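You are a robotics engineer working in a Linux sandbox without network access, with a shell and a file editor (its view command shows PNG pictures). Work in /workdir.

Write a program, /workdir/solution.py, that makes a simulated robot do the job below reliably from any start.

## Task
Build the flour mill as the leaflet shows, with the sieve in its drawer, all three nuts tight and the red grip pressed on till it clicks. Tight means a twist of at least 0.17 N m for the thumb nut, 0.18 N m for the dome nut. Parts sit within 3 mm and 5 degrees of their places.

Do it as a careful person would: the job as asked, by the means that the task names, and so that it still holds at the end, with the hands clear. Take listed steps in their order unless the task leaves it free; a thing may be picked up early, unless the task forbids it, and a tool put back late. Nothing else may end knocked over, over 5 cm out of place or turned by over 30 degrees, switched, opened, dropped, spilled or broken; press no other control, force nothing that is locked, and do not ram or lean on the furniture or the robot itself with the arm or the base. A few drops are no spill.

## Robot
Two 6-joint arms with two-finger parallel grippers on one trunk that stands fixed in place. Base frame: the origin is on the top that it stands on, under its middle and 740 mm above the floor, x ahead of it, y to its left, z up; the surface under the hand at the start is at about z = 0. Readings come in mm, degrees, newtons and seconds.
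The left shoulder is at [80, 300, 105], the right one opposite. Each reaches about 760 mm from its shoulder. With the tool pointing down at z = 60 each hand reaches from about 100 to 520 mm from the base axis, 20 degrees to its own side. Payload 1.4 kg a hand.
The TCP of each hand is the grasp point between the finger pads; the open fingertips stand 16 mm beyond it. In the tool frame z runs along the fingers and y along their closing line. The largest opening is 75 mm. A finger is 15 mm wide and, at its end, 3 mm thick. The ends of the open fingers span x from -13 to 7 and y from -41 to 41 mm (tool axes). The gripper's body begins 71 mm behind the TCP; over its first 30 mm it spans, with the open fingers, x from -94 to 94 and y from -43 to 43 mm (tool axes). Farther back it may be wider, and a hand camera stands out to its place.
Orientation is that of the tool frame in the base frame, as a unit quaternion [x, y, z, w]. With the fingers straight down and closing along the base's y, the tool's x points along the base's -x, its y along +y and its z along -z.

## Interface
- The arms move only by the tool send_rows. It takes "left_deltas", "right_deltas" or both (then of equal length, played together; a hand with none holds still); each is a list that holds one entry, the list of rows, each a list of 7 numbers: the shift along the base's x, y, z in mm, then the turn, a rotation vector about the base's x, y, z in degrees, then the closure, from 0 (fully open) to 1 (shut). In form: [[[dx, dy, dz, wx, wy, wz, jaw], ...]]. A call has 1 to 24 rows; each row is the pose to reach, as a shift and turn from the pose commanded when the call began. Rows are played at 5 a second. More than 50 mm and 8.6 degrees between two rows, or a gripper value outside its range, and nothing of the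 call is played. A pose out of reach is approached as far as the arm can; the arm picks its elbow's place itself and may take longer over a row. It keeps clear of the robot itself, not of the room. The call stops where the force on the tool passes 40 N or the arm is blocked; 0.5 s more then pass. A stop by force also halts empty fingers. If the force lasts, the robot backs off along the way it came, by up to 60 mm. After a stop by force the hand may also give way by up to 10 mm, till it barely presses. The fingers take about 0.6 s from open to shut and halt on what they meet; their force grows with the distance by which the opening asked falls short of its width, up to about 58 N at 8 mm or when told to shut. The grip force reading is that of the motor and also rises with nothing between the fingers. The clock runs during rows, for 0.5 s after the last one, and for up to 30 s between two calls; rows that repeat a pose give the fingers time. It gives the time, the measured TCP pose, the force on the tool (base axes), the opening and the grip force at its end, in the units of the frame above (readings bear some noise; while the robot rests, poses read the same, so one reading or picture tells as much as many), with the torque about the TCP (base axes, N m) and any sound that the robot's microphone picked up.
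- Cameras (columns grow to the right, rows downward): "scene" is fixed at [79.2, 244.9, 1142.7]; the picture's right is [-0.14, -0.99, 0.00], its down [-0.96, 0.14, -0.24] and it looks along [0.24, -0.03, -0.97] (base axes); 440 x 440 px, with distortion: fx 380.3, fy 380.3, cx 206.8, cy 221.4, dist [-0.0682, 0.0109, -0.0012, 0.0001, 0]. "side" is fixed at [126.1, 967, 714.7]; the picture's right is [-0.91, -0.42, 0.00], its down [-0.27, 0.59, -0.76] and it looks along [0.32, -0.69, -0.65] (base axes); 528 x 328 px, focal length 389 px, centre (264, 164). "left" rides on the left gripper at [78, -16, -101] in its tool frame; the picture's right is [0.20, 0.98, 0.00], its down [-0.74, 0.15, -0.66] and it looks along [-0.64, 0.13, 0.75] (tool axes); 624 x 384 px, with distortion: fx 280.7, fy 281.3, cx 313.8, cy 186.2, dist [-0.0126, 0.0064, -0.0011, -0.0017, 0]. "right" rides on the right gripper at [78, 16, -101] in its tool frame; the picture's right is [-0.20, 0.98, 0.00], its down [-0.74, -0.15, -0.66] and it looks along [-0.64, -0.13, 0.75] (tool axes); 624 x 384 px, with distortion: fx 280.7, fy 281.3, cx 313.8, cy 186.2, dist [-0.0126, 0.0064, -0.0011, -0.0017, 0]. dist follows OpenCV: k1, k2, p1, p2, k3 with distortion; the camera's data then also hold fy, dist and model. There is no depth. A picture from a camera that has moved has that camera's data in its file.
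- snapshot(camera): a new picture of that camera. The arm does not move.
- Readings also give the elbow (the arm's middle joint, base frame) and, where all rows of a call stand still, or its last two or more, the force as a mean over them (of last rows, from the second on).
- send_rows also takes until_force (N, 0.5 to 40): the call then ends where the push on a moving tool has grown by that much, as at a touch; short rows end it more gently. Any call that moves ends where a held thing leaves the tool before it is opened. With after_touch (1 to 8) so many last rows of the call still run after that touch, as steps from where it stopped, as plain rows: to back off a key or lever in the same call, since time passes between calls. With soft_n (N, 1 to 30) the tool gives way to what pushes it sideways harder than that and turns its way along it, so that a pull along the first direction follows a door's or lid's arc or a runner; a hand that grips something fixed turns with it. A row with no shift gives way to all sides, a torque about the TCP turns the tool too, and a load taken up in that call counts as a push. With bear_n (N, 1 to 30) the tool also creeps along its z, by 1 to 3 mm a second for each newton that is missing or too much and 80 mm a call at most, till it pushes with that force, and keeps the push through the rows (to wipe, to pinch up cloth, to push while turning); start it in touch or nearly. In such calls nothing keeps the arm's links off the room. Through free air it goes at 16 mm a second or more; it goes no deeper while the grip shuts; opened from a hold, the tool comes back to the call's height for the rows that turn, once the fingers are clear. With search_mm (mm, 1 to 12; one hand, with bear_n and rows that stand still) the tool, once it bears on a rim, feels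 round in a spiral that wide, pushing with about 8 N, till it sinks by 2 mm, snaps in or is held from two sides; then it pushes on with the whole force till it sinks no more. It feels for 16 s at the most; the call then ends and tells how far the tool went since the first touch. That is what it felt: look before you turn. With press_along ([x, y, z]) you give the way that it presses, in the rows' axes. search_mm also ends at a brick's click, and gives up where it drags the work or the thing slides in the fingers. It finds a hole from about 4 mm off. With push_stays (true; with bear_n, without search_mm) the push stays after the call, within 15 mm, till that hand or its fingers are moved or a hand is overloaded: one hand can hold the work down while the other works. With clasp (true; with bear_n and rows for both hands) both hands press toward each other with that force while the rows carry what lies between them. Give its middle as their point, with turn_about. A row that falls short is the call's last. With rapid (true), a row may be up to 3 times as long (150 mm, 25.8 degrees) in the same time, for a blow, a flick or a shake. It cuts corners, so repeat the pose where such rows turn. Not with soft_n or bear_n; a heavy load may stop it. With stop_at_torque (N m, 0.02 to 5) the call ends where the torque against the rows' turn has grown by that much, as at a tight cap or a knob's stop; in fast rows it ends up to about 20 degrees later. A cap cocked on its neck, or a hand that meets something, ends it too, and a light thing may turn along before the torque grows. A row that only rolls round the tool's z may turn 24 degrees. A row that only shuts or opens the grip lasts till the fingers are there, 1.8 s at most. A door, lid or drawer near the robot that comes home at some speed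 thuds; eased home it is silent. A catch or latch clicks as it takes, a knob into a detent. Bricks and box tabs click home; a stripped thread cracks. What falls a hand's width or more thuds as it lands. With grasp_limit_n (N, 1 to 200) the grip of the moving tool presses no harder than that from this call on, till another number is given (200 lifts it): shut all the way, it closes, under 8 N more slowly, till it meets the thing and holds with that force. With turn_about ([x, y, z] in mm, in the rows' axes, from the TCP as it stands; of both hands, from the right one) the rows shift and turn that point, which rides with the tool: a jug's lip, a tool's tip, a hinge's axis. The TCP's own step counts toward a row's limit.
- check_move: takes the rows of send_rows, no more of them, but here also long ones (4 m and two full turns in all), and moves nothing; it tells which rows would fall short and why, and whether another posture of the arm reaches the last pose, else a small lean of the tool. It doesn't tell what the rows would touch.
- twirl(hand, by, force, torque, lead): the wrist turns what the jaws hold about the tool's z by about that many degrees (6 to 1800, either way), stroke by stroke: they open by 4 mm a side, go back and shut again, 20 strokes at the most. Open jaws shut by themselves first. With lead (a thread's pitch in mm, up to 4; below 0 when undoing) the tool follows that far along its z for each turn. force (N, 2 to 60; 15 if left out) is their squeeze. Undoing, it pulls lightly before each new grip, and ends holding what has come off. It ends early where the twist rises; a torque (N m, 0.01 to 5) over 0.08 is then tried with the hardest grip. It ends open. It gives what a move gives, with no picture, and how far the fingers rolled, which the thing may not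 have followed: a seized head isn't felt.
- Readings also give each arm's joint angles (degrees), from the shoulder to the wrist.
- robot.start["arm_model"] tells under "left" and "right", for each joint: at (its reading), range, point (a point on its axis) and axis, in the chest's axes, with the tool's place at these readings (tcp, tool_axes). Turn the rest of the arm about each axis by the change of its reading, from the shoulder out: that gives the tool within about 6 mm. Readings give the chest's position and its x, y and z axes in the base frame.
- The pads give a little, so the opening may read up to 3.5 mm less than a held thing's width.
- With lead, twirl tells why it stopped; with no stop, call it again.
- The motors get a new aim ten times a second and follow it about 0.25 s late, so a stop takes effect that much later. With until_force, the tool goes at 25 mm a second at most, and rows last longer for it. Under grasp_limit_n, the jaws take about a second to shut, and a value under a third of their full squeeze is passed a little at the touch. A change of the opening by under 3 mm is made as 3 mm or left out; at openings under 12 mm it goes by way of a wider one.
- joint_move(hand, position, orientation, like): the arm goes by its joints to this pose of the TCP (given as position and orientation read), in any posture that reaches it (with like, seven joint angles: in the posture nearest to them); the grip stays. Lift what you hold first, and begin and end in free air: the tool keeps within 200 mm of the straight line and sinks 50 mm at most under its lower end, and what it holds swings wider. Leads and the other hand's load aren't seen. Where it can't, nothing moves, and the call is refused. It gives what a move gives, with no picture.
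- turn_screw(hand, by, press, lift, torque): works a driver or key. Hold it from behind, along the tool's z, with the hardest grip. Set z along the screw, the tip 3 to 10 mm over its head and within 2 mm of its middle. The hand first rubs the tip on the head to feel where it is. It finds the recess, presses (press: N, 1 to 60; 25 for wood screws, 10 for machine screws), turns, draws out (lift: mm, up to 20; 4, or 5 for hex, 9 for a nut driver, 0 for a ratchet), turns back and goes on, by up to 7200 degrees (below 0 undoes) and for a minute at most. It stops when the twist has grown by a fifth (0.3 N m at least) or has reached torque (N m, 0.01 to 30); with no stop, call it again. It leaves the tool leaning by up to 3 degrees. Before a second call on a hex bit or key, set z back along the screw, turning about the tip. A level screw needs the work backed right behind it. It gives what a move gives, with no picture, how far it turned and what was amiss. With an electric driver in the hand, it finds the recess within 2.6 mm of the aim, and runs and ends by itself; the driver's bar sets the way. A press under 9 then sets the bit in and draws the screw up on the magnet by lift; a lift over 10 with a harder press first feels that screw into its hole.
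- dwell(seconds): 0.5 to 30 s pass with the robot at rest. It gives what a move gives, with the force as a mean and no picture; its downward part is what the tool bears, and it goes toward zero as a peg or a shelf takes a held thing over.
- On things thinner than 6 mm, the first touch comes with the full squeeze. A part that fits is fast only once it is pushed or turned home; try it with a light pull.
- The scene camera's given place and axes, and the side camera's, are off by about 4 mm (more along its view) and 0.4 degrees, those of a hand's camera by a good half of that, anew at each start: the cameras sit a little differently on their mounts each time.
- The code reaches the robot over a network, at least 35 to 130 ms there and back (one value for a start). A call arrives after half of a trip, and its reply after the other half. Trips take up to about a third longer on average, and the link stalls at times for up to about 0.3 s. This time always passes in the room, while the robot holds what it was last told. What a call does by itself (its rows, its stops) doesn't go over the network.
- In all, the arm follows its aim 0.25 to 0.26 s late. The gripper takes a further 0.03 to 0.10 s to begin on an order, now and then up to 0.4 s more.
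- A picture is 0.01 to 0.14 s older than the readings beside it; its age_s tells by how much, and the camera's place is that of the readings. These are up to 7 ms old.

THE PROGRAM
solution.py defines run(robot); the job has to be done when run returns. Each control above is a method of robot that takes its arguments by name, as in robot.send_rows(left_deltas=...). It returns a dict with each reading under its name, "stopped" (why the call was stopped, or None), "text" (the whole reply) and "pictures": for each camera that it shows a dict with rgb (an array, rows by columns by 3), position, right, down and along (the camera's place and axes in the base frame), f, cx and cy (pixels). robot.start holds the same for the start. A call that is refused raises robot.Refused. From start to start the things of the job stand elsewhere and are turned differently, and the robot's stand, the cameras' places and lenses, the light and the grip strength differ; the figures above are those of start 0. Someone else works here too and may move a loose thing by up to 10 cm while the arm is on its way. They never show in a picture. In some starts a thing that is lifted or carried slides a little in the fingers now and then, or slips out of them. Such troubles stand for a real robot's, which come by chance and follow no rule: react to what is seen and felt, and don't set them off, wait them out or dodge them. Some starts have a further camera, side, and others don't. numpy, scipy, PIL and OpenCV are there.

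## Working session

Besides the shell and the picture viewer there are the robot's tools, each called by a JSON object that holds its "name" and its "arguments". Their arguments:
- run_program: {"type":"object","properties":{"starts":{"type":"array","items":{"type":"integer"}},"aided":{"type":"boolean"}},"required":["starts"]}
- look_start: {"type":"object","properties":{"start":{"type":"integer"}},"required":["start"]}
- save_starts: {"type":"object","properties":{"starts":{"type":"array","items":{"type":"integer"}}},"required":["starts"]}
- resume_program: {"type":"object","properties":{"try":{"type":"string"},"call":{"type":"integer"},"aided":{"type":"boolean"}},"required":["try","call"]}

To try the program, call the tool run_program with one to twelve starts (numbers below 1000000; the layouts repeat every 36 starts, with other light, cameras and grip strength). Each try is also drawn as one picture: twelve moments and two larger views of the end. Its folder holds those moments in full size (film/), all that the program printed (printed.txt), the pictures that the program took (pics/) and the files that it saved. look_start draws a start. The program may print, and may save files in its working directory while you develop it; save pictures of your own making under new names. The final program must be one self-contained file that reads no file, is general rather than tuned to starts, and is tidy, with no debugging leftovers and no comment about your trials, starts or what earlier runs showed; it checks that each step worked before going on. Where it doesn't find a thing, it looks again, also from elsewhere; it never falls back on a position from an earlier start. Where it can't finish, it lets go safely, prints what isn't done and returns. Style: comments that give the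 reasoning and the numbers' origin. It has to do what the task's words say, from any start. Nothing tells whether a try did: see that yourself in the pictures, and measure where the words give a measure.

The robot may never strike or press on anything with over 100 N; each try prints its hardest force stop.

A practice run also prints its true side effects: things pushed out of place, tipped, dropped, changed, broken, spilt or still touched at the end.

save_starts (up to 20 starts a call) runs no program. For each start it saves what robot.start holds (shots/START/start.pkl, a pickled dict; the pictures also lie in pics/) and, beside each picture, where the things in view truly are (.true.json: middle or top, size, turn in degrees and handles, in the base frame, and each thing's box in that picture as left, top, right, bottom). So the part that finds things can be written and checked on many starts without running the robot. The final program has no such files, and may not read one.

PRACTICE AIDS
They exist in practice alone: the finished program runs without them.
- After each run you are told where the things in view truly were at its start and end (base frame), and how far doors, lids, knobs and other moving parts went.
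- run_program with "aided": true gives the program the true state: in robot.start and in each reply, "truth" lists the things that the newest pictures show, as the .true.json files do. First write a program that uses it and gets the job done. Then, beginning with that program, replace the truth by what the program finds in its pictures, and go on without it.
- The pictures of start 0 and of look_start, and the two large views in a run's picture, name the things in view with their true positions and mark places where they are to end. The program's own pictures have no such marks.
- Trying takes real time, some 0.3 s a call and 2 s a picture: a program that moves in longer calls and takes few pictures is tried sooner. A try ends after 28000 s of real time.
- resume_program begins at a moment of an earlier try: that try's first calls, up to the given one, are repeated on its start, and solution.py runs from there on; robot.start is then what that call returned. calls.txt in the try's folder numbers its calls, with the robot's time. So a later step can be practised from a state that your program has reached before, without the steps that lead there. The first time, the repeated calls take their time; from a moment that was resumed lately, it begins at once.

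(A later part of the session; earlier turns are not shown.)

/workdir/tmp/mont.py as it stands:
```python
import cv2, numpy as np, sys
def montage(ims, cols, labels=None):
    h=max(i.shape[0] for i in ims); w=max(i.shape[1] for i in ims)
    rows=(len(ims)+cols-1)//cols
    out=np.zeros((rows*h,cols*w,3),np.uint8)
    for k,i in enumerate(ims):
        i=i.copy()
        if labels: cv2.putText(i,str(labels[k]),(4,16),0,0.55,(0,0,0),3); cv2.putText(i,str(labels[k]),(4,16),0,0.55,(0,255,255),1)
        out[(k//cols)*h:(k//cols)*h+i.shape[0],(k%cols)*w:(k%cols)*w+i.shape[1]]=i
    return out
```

```bash
cd /workdir; export PYTHONPATH=$PYTHONPATH:/workdir/tmp:/workdir/dev:/workdir/src OMP_NUM_THREADS=1; cat dev/mo.py; python dev/mo.py 050_start25 2 0.62 37 40 44 48 55 57; cp tmp/m.png tmp/m25.png; python3 dev/short.py runs/050_start26/log.txt | awk '/=== 1 /,0' | head -45 | cut -c1-220; sed -n 1,127p src/p20_models.py
```

```text
"""mo.py run cols scale n1 n2 ... -> tmp/m.png montage of overlays (ov/) ; prefix r for raw pics"""
import sys,glob,cv2; sys.path.insert(0,'/workdir/tmp')
from mont import montage
d=sorted(glob.glob('/workdir/runs/*'))[-1] if sys.argv[1]=='-' else glob.glob(f'/workdir/runs/{sys.argv[1]}*')[0]
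cols=int(sys.argv[2]); sc=float(sys.argv[3]); ims=[]; L=sys.argv[4:]
for n in L:
    if n[0]=='r':
        f=glob.glob(f'{d}/pics/{int(n[1:]):03d}_*.png')[0]; im=cv2.imread(f); im=cv2.resize(im,None,fx=2,fy=2,interpolation=cv2.INTER_CUBIC)
        if 'left' in f or 'right' in f: im=im[::-1,::-1]
    else: im=cv2.imread(f'{d}/ov/{int(n):04d}.jpg')
    ims.append(cv2.resize(im,None,fx=sc,fy=sc,interpolation=cv2.INTER_AREA))
cv2.imwrite('/workdir/tmp/m.png',montage(ims,cols,L))
=== 1 the sieve
 * way sieve 7.2 left 15 [(4.9)]
23 l1 d 0,0,0 got -0.2,0.3,0.2 z240 w18.1 F0,0,0  
24 l18 d 280,-17,-148 r31/31 got 279,-17,-147 z92 w18.1 F0,0,-2  
25 L crank n273 e.68 f.69 s2 d2.5 | sieve n254 e.72 f.36 s9 d3.7
26 l5 d -1.4,-2.8,-36 got -1.6,-2.5,-38 z55 w18.1 F1,1,0 until_force:14 
27 L crank n311 e.71 f.66 s1 d1.5 | sieve n378 e.60 f.46 s3 d1.1
28 l3 d -0.6,0.5,-19 got -0.1,0,-16 z39 w18.1 F0,0,-1 until_force:14 
29 L crank n330 e.73 f.71 s1 d1.3 | sieve n434 e.58 f.39 s1 d0.5
30 l2 d 0.6,1,-7.1 got 1.7,1.9,-4.5 z35 w18.1 F-1,1,1  
31 l2 d -1.2,-0.8,-2.4 got -1.4,-1.8,-5.8 z29 w18.1 F4,4,0  
32 l2 d 0.3,1,3.4 got -1.6,0.7,-0.2 z29 w18.1 F-1,0,-1  
33 l2 d 1.3,0.2,2.5 got 2.3,0.9,4.7 z34 w18.1 F-1,-1,1  
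34 l1 d 0,0,0 got 0.1,0.1,0.1 z34 w1.9c F-1,-1,0  
35 L sieve n413 e.62 f.43 s2 d0.5
36 l4 d -0.3,-1.2,32 got -1,-1.8,26 z60 w1.9c F0,-1,-1  
37 L sieve n410 e.69 f.34 s4 d1.3
38 l24 d -213,-62,103 r111/110 got -212,-62,108 z168 w1.9c F0,-1,-3  
39 l17 d -88,-45,-74 r57/58 got -88,-46,-72 z96 w1.9c F0,1,0  
40 L drawer BAD n54 e.58 f-0.06 s4 d2.7 | sieve WIDE n403 e.58 f.32 s2 d2.9
41 L drawer BAD n54 e.62 f-0.09 s1 d3.0 | sieve n407 e.59 f.31 s0 d0.0
 * TROUBLE the drawer is not where it was
 in fit_part bring lower | truth: drawer at [162.0, 494.0, 24.0] y153.0 t0
43 l19 d 122,20,136 r52/52 got 121,21,134 z230 w1.9c F0,0,-1  
45 l21 d -179,90,0 r81/81 got -177,90,1.2 z231 w1.9c F1,1,0  
 * took drawer 0.99 0
 * found drawer [147.6 477.4 -0] moved 1 lean 0
48 l24 d 64,-100,-90 r121/121 got 64,-100,-89 z142 w1.9c F0,1,0  
49 l8 d -8.4,-9.5,-44 r7/7 got -7.8,-11,-45 z97 w1.9c F0,1,-2  
50 L drawer BAD n50 e.57 f-0.01 s1 d1.2 | sieve n407 e.60 f.33 s0 d0.0
51 L drawer BAD n51 e.58 f.02 s1 d1.7 | sieve n406 e.59 f.33 s0 d0.0
 * TROUBLE the drawer is not where it was
 in fit_part bring lower | truth: drawer at [162.0, 494.0, 24.0] y153.0 t0
53 l19 d 122,21,134 r51/51 got 121,23,133 z230 w1.9c F-1,0,-1  
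55 l21 d -179,89,0 r81/81 got -179,88,0.7 z231 w1.9c F0,-1,-2  
 * took drawer 1.03 0
 * found drawer [147.4 477.7 0] moved 0 lean 0
58 l24 d 65,-99,-90 r121/121 got 65,-100,-89 z142 w1.9c F-1,1,0  
59 l8 d -8,-9.6,-44 r7/7 got -7.9,-10,-44 z97 w1.9c F0,1,1  
60 L drawer BAD n49 e.60 f.00 s1 d1.0 | sieve n406 e.59 f.33 s0 d0.1
61 L drawer BAD n49 e.61 f.00 s0 d1.8 | sieve n406 e.59 f.33 s0 d0.1
 * TROUBLE the drawer is not where it was
 in fit_part bring lower | truth: drawer at [162.0, 494.0, 24.0] y153.0 t0
63 l18 d 122,21,134 r51/50 got 121,22,133 z230 w1.9c F-2,-2,-3  
65 l21 d -180,88,0 r81/81 got -177,87,-0.1 z230 w1.9c F0,-3,-4  
# ----------------------------------------------------------------------------
# The kit and the hand. All sizes were measured by fitting these solids to
# close pictures of the parts. A part's origin is the middle of its foot.
# ----------------------------------------------------------------------------

ROD_X, ROD_TOP = 56.0, 170.0  # the case's two rods stand on its x axis; the drawer opens to -y
FLOOR, DECK, BEARING_TOP = 10.5, 74.0, 81.8  # heights of the case's floor, top plate and bearing
SHAFT_LENGTH, COLLAR = 135.0, 18.0  # the shaft's collar begins this far above its foot
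CRANK_PIN_X, CRANK_PIN_TOP = 85.0, 23.0  # from the crank's hub
RACK_FLOOR, RACKED = 5.0, (("shaft", 56.0), ("pillar", -56.0), ("pillar", 0.0))  # along the rack's y
LEAFLET = [(x, y, z) for x, z in ((0, 0), (148.5, 257)) for y in (-210, 210)]  # A3, leaning back by 30 degrees


def pin(radius, z0, z1, x=0.0):
    return Round([(0, z0), (radius, z0), (radius, z1 - 1), (radius - 1, z1), (0, z1)], "steel", (x, 0), [3])


def circle(radius, z, x=0.0):
    return Round([(radius, z), (radius + 0.01, z)], "", (x, 0), [0])


def tray(x, y, wall, z0, z1, colour):
    return [box(-x, wall - x, -y, y, z0, z1, colour, False), box(x - wall, x, -y, y, z0, z1, colour, False),
            box(-x, x, -y, wall - y, z0, z1, colour, False), box(-x, x, y - wall, y, z0, z1, colour, False)]


def rectangle(x0, x1, y0, y1, z, trim=0.0):
    """The four sides of a level rectangle, each shortened at both ends."""
    corners = [(x0 + trim, y0, z), (x1 - trim, y0, z), (x0 + trim, y1, z), (x1 - trim, y1, z),
               (x0, y0 + trim, z), (x0, y1 - trim, z), (x1, y0 + trim, z), (x1, y1 - trim, z)]
    return Wire(corners, [(0, 1), (2, 3), (4, 5), (6, 7)])


SHAPES = {
    "leaflet": [Hull(LEAFLET + [(150, -210, 0), (150, 210, 0)], "paper", False),
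                Wire(LEAFLET, [(0, 1), (2, 3), (0, 2), (1, 3)])],
    "case": [
        box(-75, 75, -75, 75, 0, FLOOR, "black"), box(-68, 68, -68, 68, 62, DECK, "brown"),
        box(-62, -51.5, -62, 62, FLOOR, 62, "brown"), box(51.5, 62, -62, 62, FLOOR, 62, "brown"),
        box(-52, 52, 52, 62, FLOOR, 62, "brown", False), tube(34.7, 30.2, DECK, 81.3, "green"),
        Round([(10, DECK), (10, BEARING_TOP), (5.2, BEARING_TOP), (5.2, DECK)], "brass", rims=[1, 2]),
        pin(3, DECK, ROD_TOP, ROD_X), pin(3, DECK, ROD_TOP, -ROD_X)],
    # The drawer's origin is the point that ends over the middle of the case.
    "drawer": [
        box(-60, 60, -72, -62, 0, 47.7, "brown"), box(-50, -44.7, -62, 50, 0, 46, "wood", False),
        box(44.7, 50, -62, 50, 0, 46, "wood", False), box(-50, 50, 45, 50, 0, 46, "wood", False),
        box(-50, 50, -62, 50, 0, 4, "wood", False), box(-8, 8, -90, -83, 16, 32, "brass", False),
        Wire([(-50, -62, 46), (-50, 50, 46), (50, 50, 46), (50, -62, 46), (-50, -62, 0), (-50, 50, 0),
              (50, 50, 0), (50, -62, 0), (-44.7, -62, 46), (-44.7, 45, 46), (44.7, 45, 46), (44.7, -62, 46)],
             [(0, 1), (1, 2), (2, 3), (4, 5), (5, 6), (6, 7), (1, 5), (2, 6), (8, 9), (9, 10), (10, 11)])],
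    "sieve": [
        *tray(43.5, 52.5, 2, 0, 18.5, "steel"), box(-42, 42, -51, 51, 0, 2, "mesh", False),
        rectangle(-42.6, 42.6, -51.8, 51.8, 18.7, 4), rectangle(-43.5, 43.5, -52.5, 52.5, 0, 4),
        rectangle(-41.3, 41.3, -50.3, 50.3, 2.2, 4)],
    "rack": [box(-26, 26, -82, 82, 0, 21, "wood")],
    "shaft": [Round([(0, 0), (5, 0), (5, COLLAR), (9, COLLAR), (9, 22), (5.9, 22), (5.9, 103), (4, 103),
                     (4, 134), (3, SHAFT_LENGTH), (0, SHAFT_LENGTH)], "steel", rims=[4, 6, 9])],
    "cone": [Round([(6, 0), (17.9, 0), (17.9, 10.5), (10.9, 26), (6, 26), (6, 0)], "cream", rims=[1, 3, 4])],
    "ring": [Round([(20.3, 0), (29.8, 0), (29.8, 28), (23.9, 28), (20.3, 0)], "grey", rims=[0, 1, 2, 3])],
    "hopper": [Round([(30.3, 0), (33, 0), (33, 11.5), (43.8, 34), (43.8, 46), (40.5, 46), (40.5, 35), (23, 9),
                      (23, 6), (30.3, 6), (30.3, 0)], "green", rims=[1, 4, 5])],
    "pillar": [tube(8.7, 3.2, 0, 72, "black")],
    "bridge": [box(-68, 68, -15, 15, 0, 10, "green"), circle(8.5, 10.01), circle(3.4, 10.01, ROD_X),
               circle(3.4, 10.01, -ROD_X)],
    "thumb nut": [tube(12.1, 3.2, 0, 12, "brass")],
    "bush": [Round([(5.9, 0), (8.3, 0), (8.3, 9), (14, 9), (14, 18), (5.9, 18), (5.9, 0)], "white",
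                   rims=[1, 3, 4, 5])],
    "spacer": [tube(12.9, 4.1, 0, 9, "copper")],
    "crank": [tube(12, 3.8, 0, 11, "black"), box(10, 95.5, -6.8, 6.8, 0, 8.5, "black"),
              pin(4, 8.5, CRANK_PIN_TOP, CRANK_PIN_X)],
    "dome nut": [Round([(0, 0), (12.9, 0), (12.9, 14.3), (12.5, 16.8), (9.5, 20.3), (5, 22.5), (0, 23)], "mirror",
                       rims=[1, 3])],
    "grip": [Round([(0, 0), (11.3, 0), (10.6, 9), (15.8, 24.5), (15.8, 30), (10, 37), (0, 37)], "red",
                   rims=[1, 5])],
}
SHAPES["full rack"] = SHAPES["rack"] + [Round(s.profile + (0, RACK_FLOOR), s.colour, (0, y), s.rims)
                                        for kind, y in RACKED for s in SHAPES[kind]]
ROUND = {kind for kind, solids in SHAPES.items() if len(solids) == 1 and isinstance(solids[0], Round)}

# How a part may come to rest after a fall: the angle of its axis from the upright, as its shape gives
# it, and the point and the width at which it can then be taken.
Fall = collections.namedtuple("Fall", "kind lean point width")
FALLS = [Fall(kind, lean, point, width) for kind, leans, point, width in (
    ("shaft", (92.5,), (0, 0, 70), 11.4), ("pillar", (90,), (0, 0, 55), 17.0), ("cone", (114, 180), (0, 0, 6), 35.4),
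    ("ring", (90, 180), (0, 0, 14), 60.0), ("hopper", (72.4,), (0, -42.3, 42), 3.5),
    ("hopper", (72.4,), (0, 42.3, 42), 3.5), ("hopper", (180,), (0, 0, 3), 66.0), ("thumb nut", (90,), (0, 0, 7), 24.0),
    ("bush", (90, 57.7, 180), (0, 0, 13.5), 28.0), ("spacer", (90,), (0, 0, 5.5), 26.0),
    ("dome nut", (90, 180), (0, 0, 8), 25.0), ("grip", (79.6, 180), (0, 0, 27), 31.6)) for lean in leans]

FINGER_TIP, FINGER_FRONT = 15.0, 6.3  # z of the tip and x of the edge that faces the camera (tool frame)
FULL_OPENING = 75.0


def finger_corners(side, opening):
    """A finger is a thin blade near its tip and a wedge from there up to its rail."""
    blade = [(6.3, 0, 15), (-7, 0, 14), (6.3, 2.8, 15), (-7, 2.8, 14), (6.3, 0, -12), (-28, 0, -12),
             (6.3, 7.5, -12), (-28, 7.5, -12)]
    wedge = blade[4:] + [(6.3, 0, -62), (6.3, 25, -52), (6.3, 25, -62), (-60, 0, -50), (-94, 0, -62),
                         (-94, 14, -62)]
    return [(np.array(c) + (0, opening / 2, 0)) * (1, side, 1) for c in (blade, wedge)]


@functools.lru_cache(maxsize=None)
def hand_solids(opening):
    """The hand as its own camera sees it. The fingers' sharp edges tell how that camera is mounted."""
    outline = np.array([(6.2, -0.3, 14.7), (6.3, 1.9, -30), (-6.8, -0.15, 13.2), (-43.5, 1.3, -30),
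                        (6.2, 2.75, 14.7), (6.3, 7.45, -11.9), (6.3, 20.85, -44)]) + (0, opening / 2, 0)
    solids = [box(-94, 10, -45, 45, -100, -62, "hand", False)]
    for side in (-1, 1):
        solids += [Hull(c, "hand", False) for c in finger_corners(side, opening)]
        solids.append(Wire(outline * (1, side, 1), [(0, 1), (2, 3), (0, 2), (0, 4), (4, 5), (5, 6)]))
    return solids


def skin(solids, gap):
    """Points on the solids' edges and rims, about `gap` apart, for clearance checks."""
    points = []
    for solid in solids:
        if isinstance(solid, Hull):
            points += [solid.corners, solid.edges(None, gap)[0]]
        elif isinstance(solid, Round):
            for (r0, z0), (r1, z1) in zip(solid.profile, solid.profile[1:]):
                for t in np.arange(0, 1, gap / max(gap, abs(z1 - z0))):
                    r = r0 + t * (r1 - r0)
                    a = np.linspace(0, 2 * math.pi, int(2 * math.pi * r / gap) + 4, endpoint=False)
                    points.append(solid.at + np.c_[r * np.cos(a), r * np.sin(a), 0 * a + z0 + t * (z1 - z0)])
    return np.vstack(points)
```

View /workdir/tmp/m25.png

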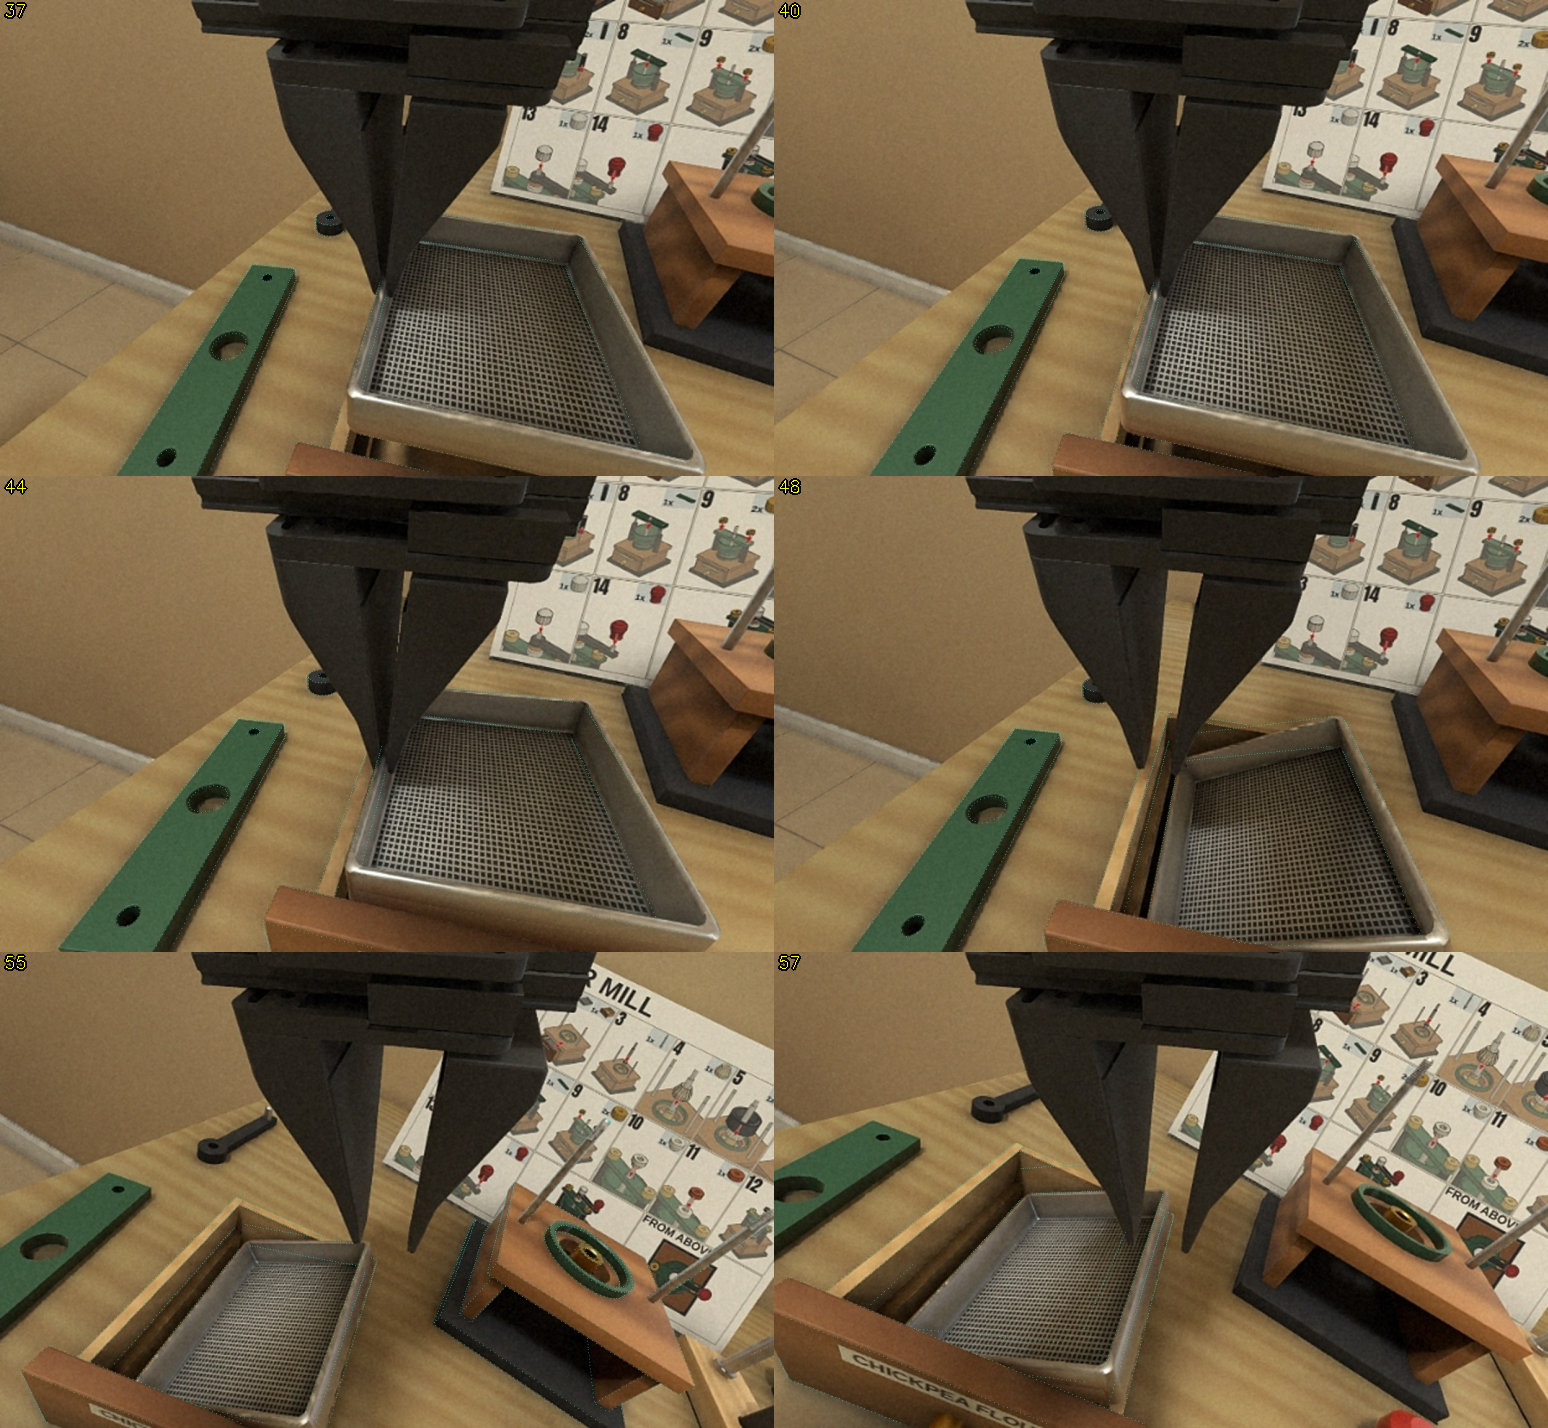

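```bash
cd /workdir; for d in runs/049_start* runs/050_start*; do echo "$d: $(python3 dev/short.py $d/log.txt | awk '/=== 1 /,/=== 2 /' | grep -E "^ \* (aligned|sank|felt|end|seated)|drawer (BAD |WIDE )?n" | sed -E 's/^[0-9]+ L .*(drawer (BAD |WIDE )?n[0-9]+).*/\1/; s/^ \* //; s/\[([^ ]+ +[^ ]+ +[^ ]+).*/[\1]/' | head -14 | tr '\n' ';')"; done | cut -c6-330; python3 dev/short.py runs/050_start30/log.txt | awk '/=== 15 /,/=== 16 /' | grep -E "^ \*| L " | cut -c1-200 | sed -n 8,75p
```

```text
049_start19: drawer n126;drawer n183;aligned [-0.2 0.7 2.8];sank to [0.2 -1.5 -6.4];drawer n236;end [0.4 -2.1 2.4];drawer n507;seated True [-0.1 -0.1 0.4];
049_start20: drawer n48;drawer n74;aligned [-0.2 1 1.8];sank to [0.5 0.3 -8.8];drawer n133;end [-0 0.2 -0.5];drawer n367;seated True [2.3 -0.2 1.5];
049_start21: drawer n130;drawer n148;aligned [-0.3 -0.1 3.1];sank to [-1 -0.3 -8.6];drawer n250;end [-1 0.5 -0.8];drawer n447;seated True [-0.3 -0.1 0.1];
049_start22: drawer n34;drawer n88;aligned [-0.5 -0.1 1.3];sank to [0.2 -1.4 -7.8];drawer n128;end [0.2 -1.4 0.7];drawer n480;seated True [-0.5 0.1 0.5];
049_start23: drawer n102;drawer n107;aligned [-0.1 0.1 2];sank to [0.6 -0.4 -9.7];drawer n221;end [0.6 0.1 -1.9];drawer n581;seated True [-0 -0.1 0.4];
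049_start24: drawer n87;drawer n106;aligned [0.5 0.3 3.2];sank to [-0.1 -0.6 -4.3];felt [2 2.9 -7.6];drawer BAD n147;end [1.7 3.5 0.7];drawer BAD n487;seated True [0.2 0.4 -1.6];
050_start25: drawer n53;drawer n114;aligned [-0 -0 1.8];sank to [-1.1 -2 -5.9];drawer n176;end [-1.3 1.5 5.6];drawer n511;seated True [-4.5 2 8.6];drawer n337;drawer n540;drawer n504;drawer n299;drawer n493;drawer n549;
050_start26: drawer BAD n54;drawer BAD n54;drawer BAD n50;drawer BAD n51;drawer BAD n49;drawer BAD n49;drawer BAD n49;drawer BAD n48;drawer BAD n48;drawer BAD n48;drawer BAD n48;drawer BAD n49;drawer BAD n50;drawer BAD n49;
050_start27: drawer n36;drawer n127;aligned [0.1 0.1 1.7];sank to [0.3 -0.9 -7.8];drawer n168;end [0.7 -1 0.1];drawer n516;seated True [-0.5 0.1 0];
050_start28: drawer BAD n60;drawer BAD n59;drawer BAD n37;drawer n83;aligned [-0.1 -0.5 1.6];sank to [0.6 3.4 -1.3];felt [3.3 6.2 -1.9];drawer n118;aligned [0.9 -0.2 3];sank to [0.9 2.6 -0.5];felt [1.8 2.6 -1];drawer n94;aligned [-1 0.6 3.9];sank to [-0.5 2.6 -1.1];
050_start29: drawer n55;drawer n137;aligned [-0.1 -0.1 2.2];sank to [-0.2 -0.6 -7];drawer n184;end [-0.4 -0.2 0.9];drawer n546;seated True [-0.4 -0 0.8];
050_start30: drawer n95;drawer BAD n137;aligned [-0 -0.5 3.7];sank to [1.2 0.3 -8.4];drawer n225;end [1.3 0.1 -0.4];drawer n435;seated True [-0.1 -0.1 -0.3];
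050_start31: drawer n274;drawer n323;aligned [0.3 -0.3 1.6];sank to [1 -0.3 -8.7];drawer n344;end [-0.3 -0.2 -1.7];drawer n477;seated True [0.1 0.3 0.6];
 * found spacer [280.8 -245.1 -0] moved 78 lean 0
 * way spacer 1.4 left 30 [(1.3)]
713 L spacer n109 e.84 f.73 s5 d3.9 | dome nut n78 e.57 s0 d0.8
715 L spacer n122 e.82 f.53 s1 d1.7 | dome nut n44 e.63 s0 d0.2
717 L spacer n129 e.86 f.35 s1 d1.9 | dome nut n20 e.70 s0 d0.1
720 L spacer n109 e.87 f.34 s0 d2.0
722 L spacer n109 e.87 f.29 s0 d1.6
725 L case n24 e.85 s1 d1.3 | bridge n147 e.75 f.75 s2 d0.7 | spacer n105 e.89 f.39 s1 d2.0 | shaft n75 e.46 s0 d0.5
728 L case n36 e.74 s2 d0.8 | bridge n167 e.72 f.71 s1 d0.7 | hopper n115 e.89 f.55 s4 d0.7 | spacer n105 e.87 f.35 s1 d1.7 | shaft WIDE n53 e.57 s4 d7.0
 * aligned [0.5 -0 4.3 -0.2 -0.8 -0.1]
 * sank to [2.2 0.4 3.9 0 -2.6 -0.1]
 * felt [2.8 0.5 4 0.2 -3 -0]
738 L case n36 e.74 s3 d1.2 | bridge n173 e.71 f.73 s1 d0.6 | hopper n115 e.87 f.58 s2 d0.8 | spacer WIDE n98 e.84 f.39 s1 d2.2 | shaft n36 e.64 s1 d1.5
 * aligned [2.7 0.3 5.6 -0.1 -1.3 0.3]
 * sank to [6.7 -0.2 4.8 0.2 -3.9 0.4]
 * felt [6.8 1.2 4.6 0.2 -3.9 0.4]
747 L case n36 e.76 s2 d0.9 | bridge n171 e.66 f.75 s1 d0.7 | spacer WIDE n98 e.90 f.43 s2 d1.5 | shaft WIDE n44 e.70 s2 d2.0
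 * aligned [1.5 -1 7.1 0.2 -1.5 0.3]
 * sank to [6 0.1 5.5 0.3 -3.8 0.3]
 * felt [8.2 -0.5 3.2 0.1 -4.1 0.1]
 * TROUBLE the spacer does not go on
758 L case n23 e.84 s0 d0.2 | bridge n133 e.67 f.71 s1 d1.0 | spacer n97 e.91 f.67 s27 d1.1 | shaft n74 e.45 s1 d0.7
761 L case n34 e.68 s0 d0.3 | bridge n156 e.64 f.60 s4 d0.3 | thumb nut n102 e.66 f.59 s3 d0.3 | spacer n102 e.95 f.68 s25 d2.1 | shaft WIDE n74 e.56 s1 d0.9
 * aligned [-0.3 -0.1 2.6 -0.3 0.1 -0.3]
 * sank to [6.7 0 0.6 -0.1 -2.2 -0.3]
 * felt [5.9 0.2 0.3 -0.1 -2.2 -0.3]
769 L case n34 e.65 s1 d0.6 | bridge n163 e.63 f.59 s2 d0.2 | thumb nut n109 e.64 f.58 s3 d0.3 | spacer n101 e.93 f.69 s5 d0.6 | shaft WIDE n79 e.63 s1 d0.2
 * aligned [1.6 0.5 1.4 -0.3 0.3 0.6]
 * sank to [6.2 1.3 0.6 -0.1 -2.1 0.7]
 * felt [5.7 1.2 0.6 0.1 -2.2 0.8]
779 L case n34 e.66 s0 d0.3 | bridge n148 e.60 f.59 s2 d0.4 | thumb nut n107 e.63 f.59 s2 d1.0 | spacer n102 e.94 f.68 s1 d1.2 | shaft n81 e.60 s0 d0.2
 * aligned [-0.4 0.3 1.2 -0.2 -0.1 0.3]
 * sank to [4.2 0.2 1 0.1 -2.1 0.3]
 * felt [2.6 -0.8 0.9 0.1 -1.8 0.3]
 * TROUBLE the spacer does not go on
791 L case n34 e.66 s0 d0.6 | bridge n126 e.61 f.57 s3 d0.6 | bush n111 e.76 f.40 s1 d0.3 | spacer n59 e.92 f.71 s1 d1.3 | shaft WIDE n72 e.53 s4 d2.9
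794 L case n34 e.64 s0 d0.2 | bridge n160 e.68 f.59 s3 d0.5 | thumb nut n113 e.63 f.59 s1 d0.3 | spacer n58 e.93 f.69 s0 d1.6 | shaft WIDE n70 e.64 s5 d3.7
 * aligned [0.4 0.2 3.1 -0.1 -0.5 0]
 * sank to [3.3 0.5 -0.5 0 -2.3 0]
 * felt [2.8 -0.9 -0.8 0.2 -2.3 -0.4]
805 L case n34 e.71 s0 d0.5 | bridge n128 e.61 f.57 s1 d0.2 | thumb nut n108 e.65 f.55 s1 d0.8 | spacer n57 e.93 f.68 s0 d1.1 | shaft WIDE n72 e.67 s1 d3.5
 * aligned [1.8 0.2 2.7 -0.3 -0.3 0.4]
 * sank to [2.2 0.5 -10.2 -0.2 -0.5 0.5]
 * felt [1.3 3.8 -14.8 0.3 0.1 0.9]
816 L case n34 e.64 s0 d0.6 | bridge n149 e.68 f.62 s5 d0.7 | thumb nut n119 e.63 f.56 s1 d0.4 | spacer n57 e.89 f.69 s0 d0.4 | shaft n76 e.62 s3 d0.6
 * aligned [-1 0.2 3.9 -0.5 -0.1 0.4]
 * sank to [3.2 0 2.5 -0.4 -2.3 0.3]
 * felt [1.7 -4.1 -7.6 -0.8 -0.5 -0.6]
 * TROUBLE the spacer does not go on
826 L case n34 e.62 s0 d0.2 | bridge n116 e.62 f.60 s1 d0.3 | thumb nut n86 e.68 f.55 s2 d1.6 | spacer n57 e.93 f.68 s0 d0.7 | shaft WIDE n67 e.57 s4 d2.8
829 L case n34 e.66 s3 d0.8 | bridge n138 e.62 f.60 s5 d0.9 | thumb nut n95 e.65 f.53 s3 d1.4 | spacer n56 e.91 f.68 s0 d0.8 | shaft WIDE n78 e.61 s1 d1.6
 * aligned [0.7 -0.1 1.3 0.4 -0.5 0]
 * sank to [6.2 0.2 1.5 0.7 -2.8 0]
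 * felt [5.8 -0.3 1.6 0.7 -2.6 -0.1]
838 L case n34 e.62 s2 d1.3 | bridge n160 e.61 f.57 s2 d0.4 | thumb nut n108 e.66 f.59 s1 d0.5 | spacer WIDE n54 e.89 f.69 s0 d0.9 | shaft WIDE n72 e.68 s2 d0.6
 * aligned [1.5 0.5 2.7 -0.2 0.3 0.3]
 * sank to [1.5 0.1 -10.8 -0.2 0.2 0.3]
 * felt [1 2 -12.4 0.4 0.4 0.5]
849 L case n34 e.68 s0 d0.2 | bridge n146 e.62 f.60 s2 d0.2 | thumb nut n110 e.68 f.55 s2 d1.4 | spacer n58 e.87 f.69 s0 d0.8 | shaft n68 e.61 s1 d0.2
 * aligned [-0.7 0.3 3.1 -0.3 -0.1 0.2]
 * sank to [0.6 0.8 -10 -0.3 -0.4 0.3]
 * felt [0 2.6 -13 0.2 0 0.8]
 * TROUBLE the spacer does not go on
860 L case n34 e.64 s0 d1.0 | bridge n125 e.63 f.58 s3 d0.6 | thumb nut n80 e.70 f.55 s1 d1.0 | spacer n57 e.89 f.69 s0 d1.4 | shaft n76 e.48 s2 d0.8
864 L case n34 e.65 s2 d0.7 | bridge n164 e.64 f.62 s2 d0.5 | thumb nut n100 e.64 f.60 s1 d0.5 | spacer n99 e.87 f.71 s3 d1.0 | shaft WIDE n74 e.65 s5 d1.4
 * aligned [-0.1 0.3 1.4 -0.1 0.3 0.1]
 * sank to [7.7 0.8 1.8 0.1 -2.4 0.1]
 * felt [6.8 0.9 1.3 0.1 -2.3 0.2]
```

```bash
cd /workdir; export PYTHONPATH=$PYTHONPATH:/workdir/tmp:/workdir/dev:/workdir/src OMP_NUM_THREADS=1; cat dev/fv.py; python dev/fv.py 050_start30 725:shaft 728:shaft 738:shaft 761:shaft 794:shaft 816:shaft 728:spacer 761:spacer; python3 dev/short.py runs/050_start30/log.txt | awk '/=== 15 /,/=== 16 /' | grep -E "^ \*| L |done" | cut -c1-200 | tail -12;  python3 dev/short.py runs/050_start30/log.txt | awk '/=== 14 /,/=== 15 /' | grep -E "^ \*| L |done" | cut -c1-200 | tail -16
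```

```text
"""fv.py run n:kind ... -> refit offline, crop views with per-point scores in tmp/m.png"""
from h import *
sys.path.insert(0,'/workdir/tmp')
from mont import montage
def rundir(r): return sorted(glob.glob('/workdir/runs/*'))[-1] if r=='-' else sorted(glob.glob(f'/workdir/runs/{r}*'))[0]
def records(d):
    L=[]
    with open(d+'/fits.pkl','rb') as f:
        while True:
            try: L.append(pickle.load(f))
            except EOFError: return L
def picture(d,r):
    f=glob.glob(f"{d}/raw/{r['n']:04d}_*.png")[0]; F,c,dist=r['lens']
    p=Picture(dict(rgb=cv2.imread(f)[:,:,::-1],right=(1,0,0),down=(0,1,0),along=(0,0,1),position=(0,0,0),f=F[0],fy=F[1],cx=c[0],cy=c[1],dist=dist)); p.table=r['table']; p.flip='scene' not in f and 'side' not in f; return p
def others(r): return [(SHAPES[k],T) for k,T in r['others']]+[([s for s in hand_solids(round(w,1)) if s.reach],T) for w,T in r['hands']]
def refit(d,r,p=None,extra=0):
    p=p or picture(d,r); return p,fit(p,r['eye'],SHAPES[r['kind']],r['T'],others(r),r['cov']+extra,np.random.default_rng(0))
def view(p,r,F,size=500):
    s=Sight(p,r['eye'],SHAPES[r['kind']],nudged(r['T'],F.nudge),others(r)); u=s.pixels(s.points)
    off,clear=p.nearest_edges(u,s.normals,2.0); sc=clear*np.exp(-.5*(off/.8)**2)
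    c=(u.min(0)+u.max(0))/2; z=min(8,size/(np.ptp(u,axis=0).max()+16)); sg=-1 if p.flip else 1
    M=np.array([[sg*z,0,size/2-sg*z*c[0]],[0,sg*z,size/2-sg*z*c[1]]]); im=cv2.warpAffine(p.rgb[:,:,::-1].copy(),M,(size,size),flags=cv2.INTER_CUBIC)
    for q,k in zip(u@M[:,:2].T+M[:,2],sc): cv2.circle(im,tuple(np.round(q).astype(int)),1,(0,255,0) if k>.5 else (0,255,255) if k>.25 else (255,0,255),-1)
    return im
if __name__=='__main__':
    d=rundir(sys.argv[1]); L=records(d); ims=[];names=[]
    for a in sys.argv[2:]:
        n,k=a.split(':'); r=next(r for r in L if r['n']==int(n) and r['kind'].startswith(k)); p,F=refit(d,r)
        print(a,'e%.2f'%F.edge,F.fill,F.count,F.nudge,'sig',np.sqrt(np.diag(r['cov'])),F.good); ims.append(view(p,r,F)); names.append(a+' %.2f'%F.edge)
    cv2.imwrite('/workdir/tmp/m.png',montage(ims,min(3,len(ims)),names))
725:shaft e0.46 None 75 [ 0.3  0.3 -0.4 -0.4  0.1 -0. ] sig [0.6 0.5 0.6 0.7 0.7 0.1] True
728:shaft e0.58 None 52 [ 0.2  0.1 -6.9 -1.3  1.9 -0. ] sig [0.7 0.6 4.  2.  2.  0.1] True
738:shaft e0.64 None 35 [ 0.   0.1 -1.4 -0.5  0.6 -0. ] sig [0.7 0.6 1.9 0.7 0.9 0.1] True
761:shaft e0.55 None 74 [ 0.1  0.1 -0.9 -1.   1.8 -0. ] sig [0.7 0.7 4.  2.  2.  0.1] True
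794:shaft e0.65 None 70 [ 0.1  0.2  3.7 -2.7  3.8 -0. ] sig [0.8 0.8 4.1 2.2 2.3 0.2] True
816:shaft e0.62 None 76 [-0.1 -0.5  0.3  0.1 -0.1  0. ] sig [0.9 0.8 0.4 0.8 1.  0.1] True
728:spacer e0.87 0.3489994537085295 105 [ 1.5  0.2 -0.8 -0.   0.2  0.7] sig [0.8 0.2 0.4 0.5 0.4 2.4] True
761:spacer e0.95 0.67583435960114 102 [-1.7 -0.3  1.2 -0.2  0.2 -0.1] sig [2.  0.3 0.2 0.5 0.4 2.7] True
 * aligned [1.2 0.5 3.2 -0.4 -0.1 0.7]
 * sank to [6.9 1 1.5 -0.2 -2.4 0.6]
 * felt [6.6 -0.1 1.1 -0 -2.4 0.4]
880 L case n34 e.65 s0 d0.2 | bridge n151 e.64 f.59 s3 d0.5 | thumb nut n106 e.62 f.56 s1 d0.2 | spacer n100 e.93 f.71 s0 d0.4 | shaft n79 e.63 s0 d0.3
 * aligned [-0.8 0.3 2 -0.5 0.2 0.6]
 * sank to [3.9 1.2 1.1 -0.2 -2.2 0.3]
 * felt [-5.6 0 -16.9 -0.4 1.8 0.1]
889 L bridge n305 e.70 f.65 s8 d0.8 | hopper BAD n199 e.42 f.41 s6 d0.9 | spacer n86 e.83 f.66 s5 d1.6
 * end [-2.5 -0.3 1.2 0 -0.1 0.4]
893 L case n28 e.46 s1 d0.7 | bridge n307 e.70 f.64 s5 d0.5 | hopper BAD n175 e.33 f.21 s6 d1.0 | spacer n122 e.65 f.65 s7 d2.0
 * seated True [0.3 -0.1 -0.2 -0.5 1.7 0]
--- done the spacer t=1513 cpu 33 | case at [395.0, 83.0, 85.0] y-66.0 t0; spacer rel(-1,0,168) y0 t0
665 L bush n138 e.61 f.54 s0 d0.9
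668 L case n36 e.73 s1 d0.5 | bridge n166 e.69 f.74 s1 d0.5 | bush n138 e.61 f.19 s0 d0.7 | shaft n82 e.73 s0 d0.5
670 L case n36 e.78 s1 d0.6 | bridge n195 e.69 f.73 s1 d0.3 | hopper n86 e.81 f.57 s3 d0.8 | bush n139 e.63 f.09 s0 d0.4 | shaft n80 e.70 s1 d0.4
 * aligned [0.1 0.2 2.9 0.3 0.8 -0.2]
 * sank to [0.2 -0.4 -9.5 0.3 0.8 -0.3]
674 L case n66 e.71 f.34 s0 d0.3 | bridge n313 e.60 f.62 s8 d1.3 | hopper n217 e.72 f.53 s9 d1.6 | bush n121 e.59 f.19 s0 d0.4
 * aligned [-0.5 0.3 2.6 0.3 -0 0.3]
 * sank to [0.5 -0.7 -10.8 0.3 -0 0.2]
678 L case n86 e.65 f.37 s1 d0.5 | bridge n309 e.57 f.57 s4 d0.7 | hopper n239 e.68 f.47 s6 d1.6 | bush n120 e.69 f.43 s0 d0.6
 * aligned [0.3 -0.5 1.2 0.3 0 0.2]
 * sank to [0.1 0.6 -7.1 0.1 -0.8 0.3]
681 L case n112 e.55 f.39 s2 d0.6 | bridge n302 e.64 f.61 s2 d0.4 | hopper n242 e.63 f.48 s1 d1.0 | bush n90 e.65 f.43 s0 d0.5
 * end [0.6 0.1 1.8 0 -1.2 0.2]
685 L case n83 e.64 f.32 s6 d1.3 | bridge n287 e.54 f.56 s7 d0.9 | hopper n222 e.66 f.43 s1 d0.7 | bush n118 e.70 f.40 s0 d0.3
 * seated True [0 0 -0.1 0.2 -0.2 -0]
--- done the bush t=1116 cpu 8 | case at [395.0, 83.0, 85.0] y-66.0 t0; bush rel(0,0,147) y58 t0
```

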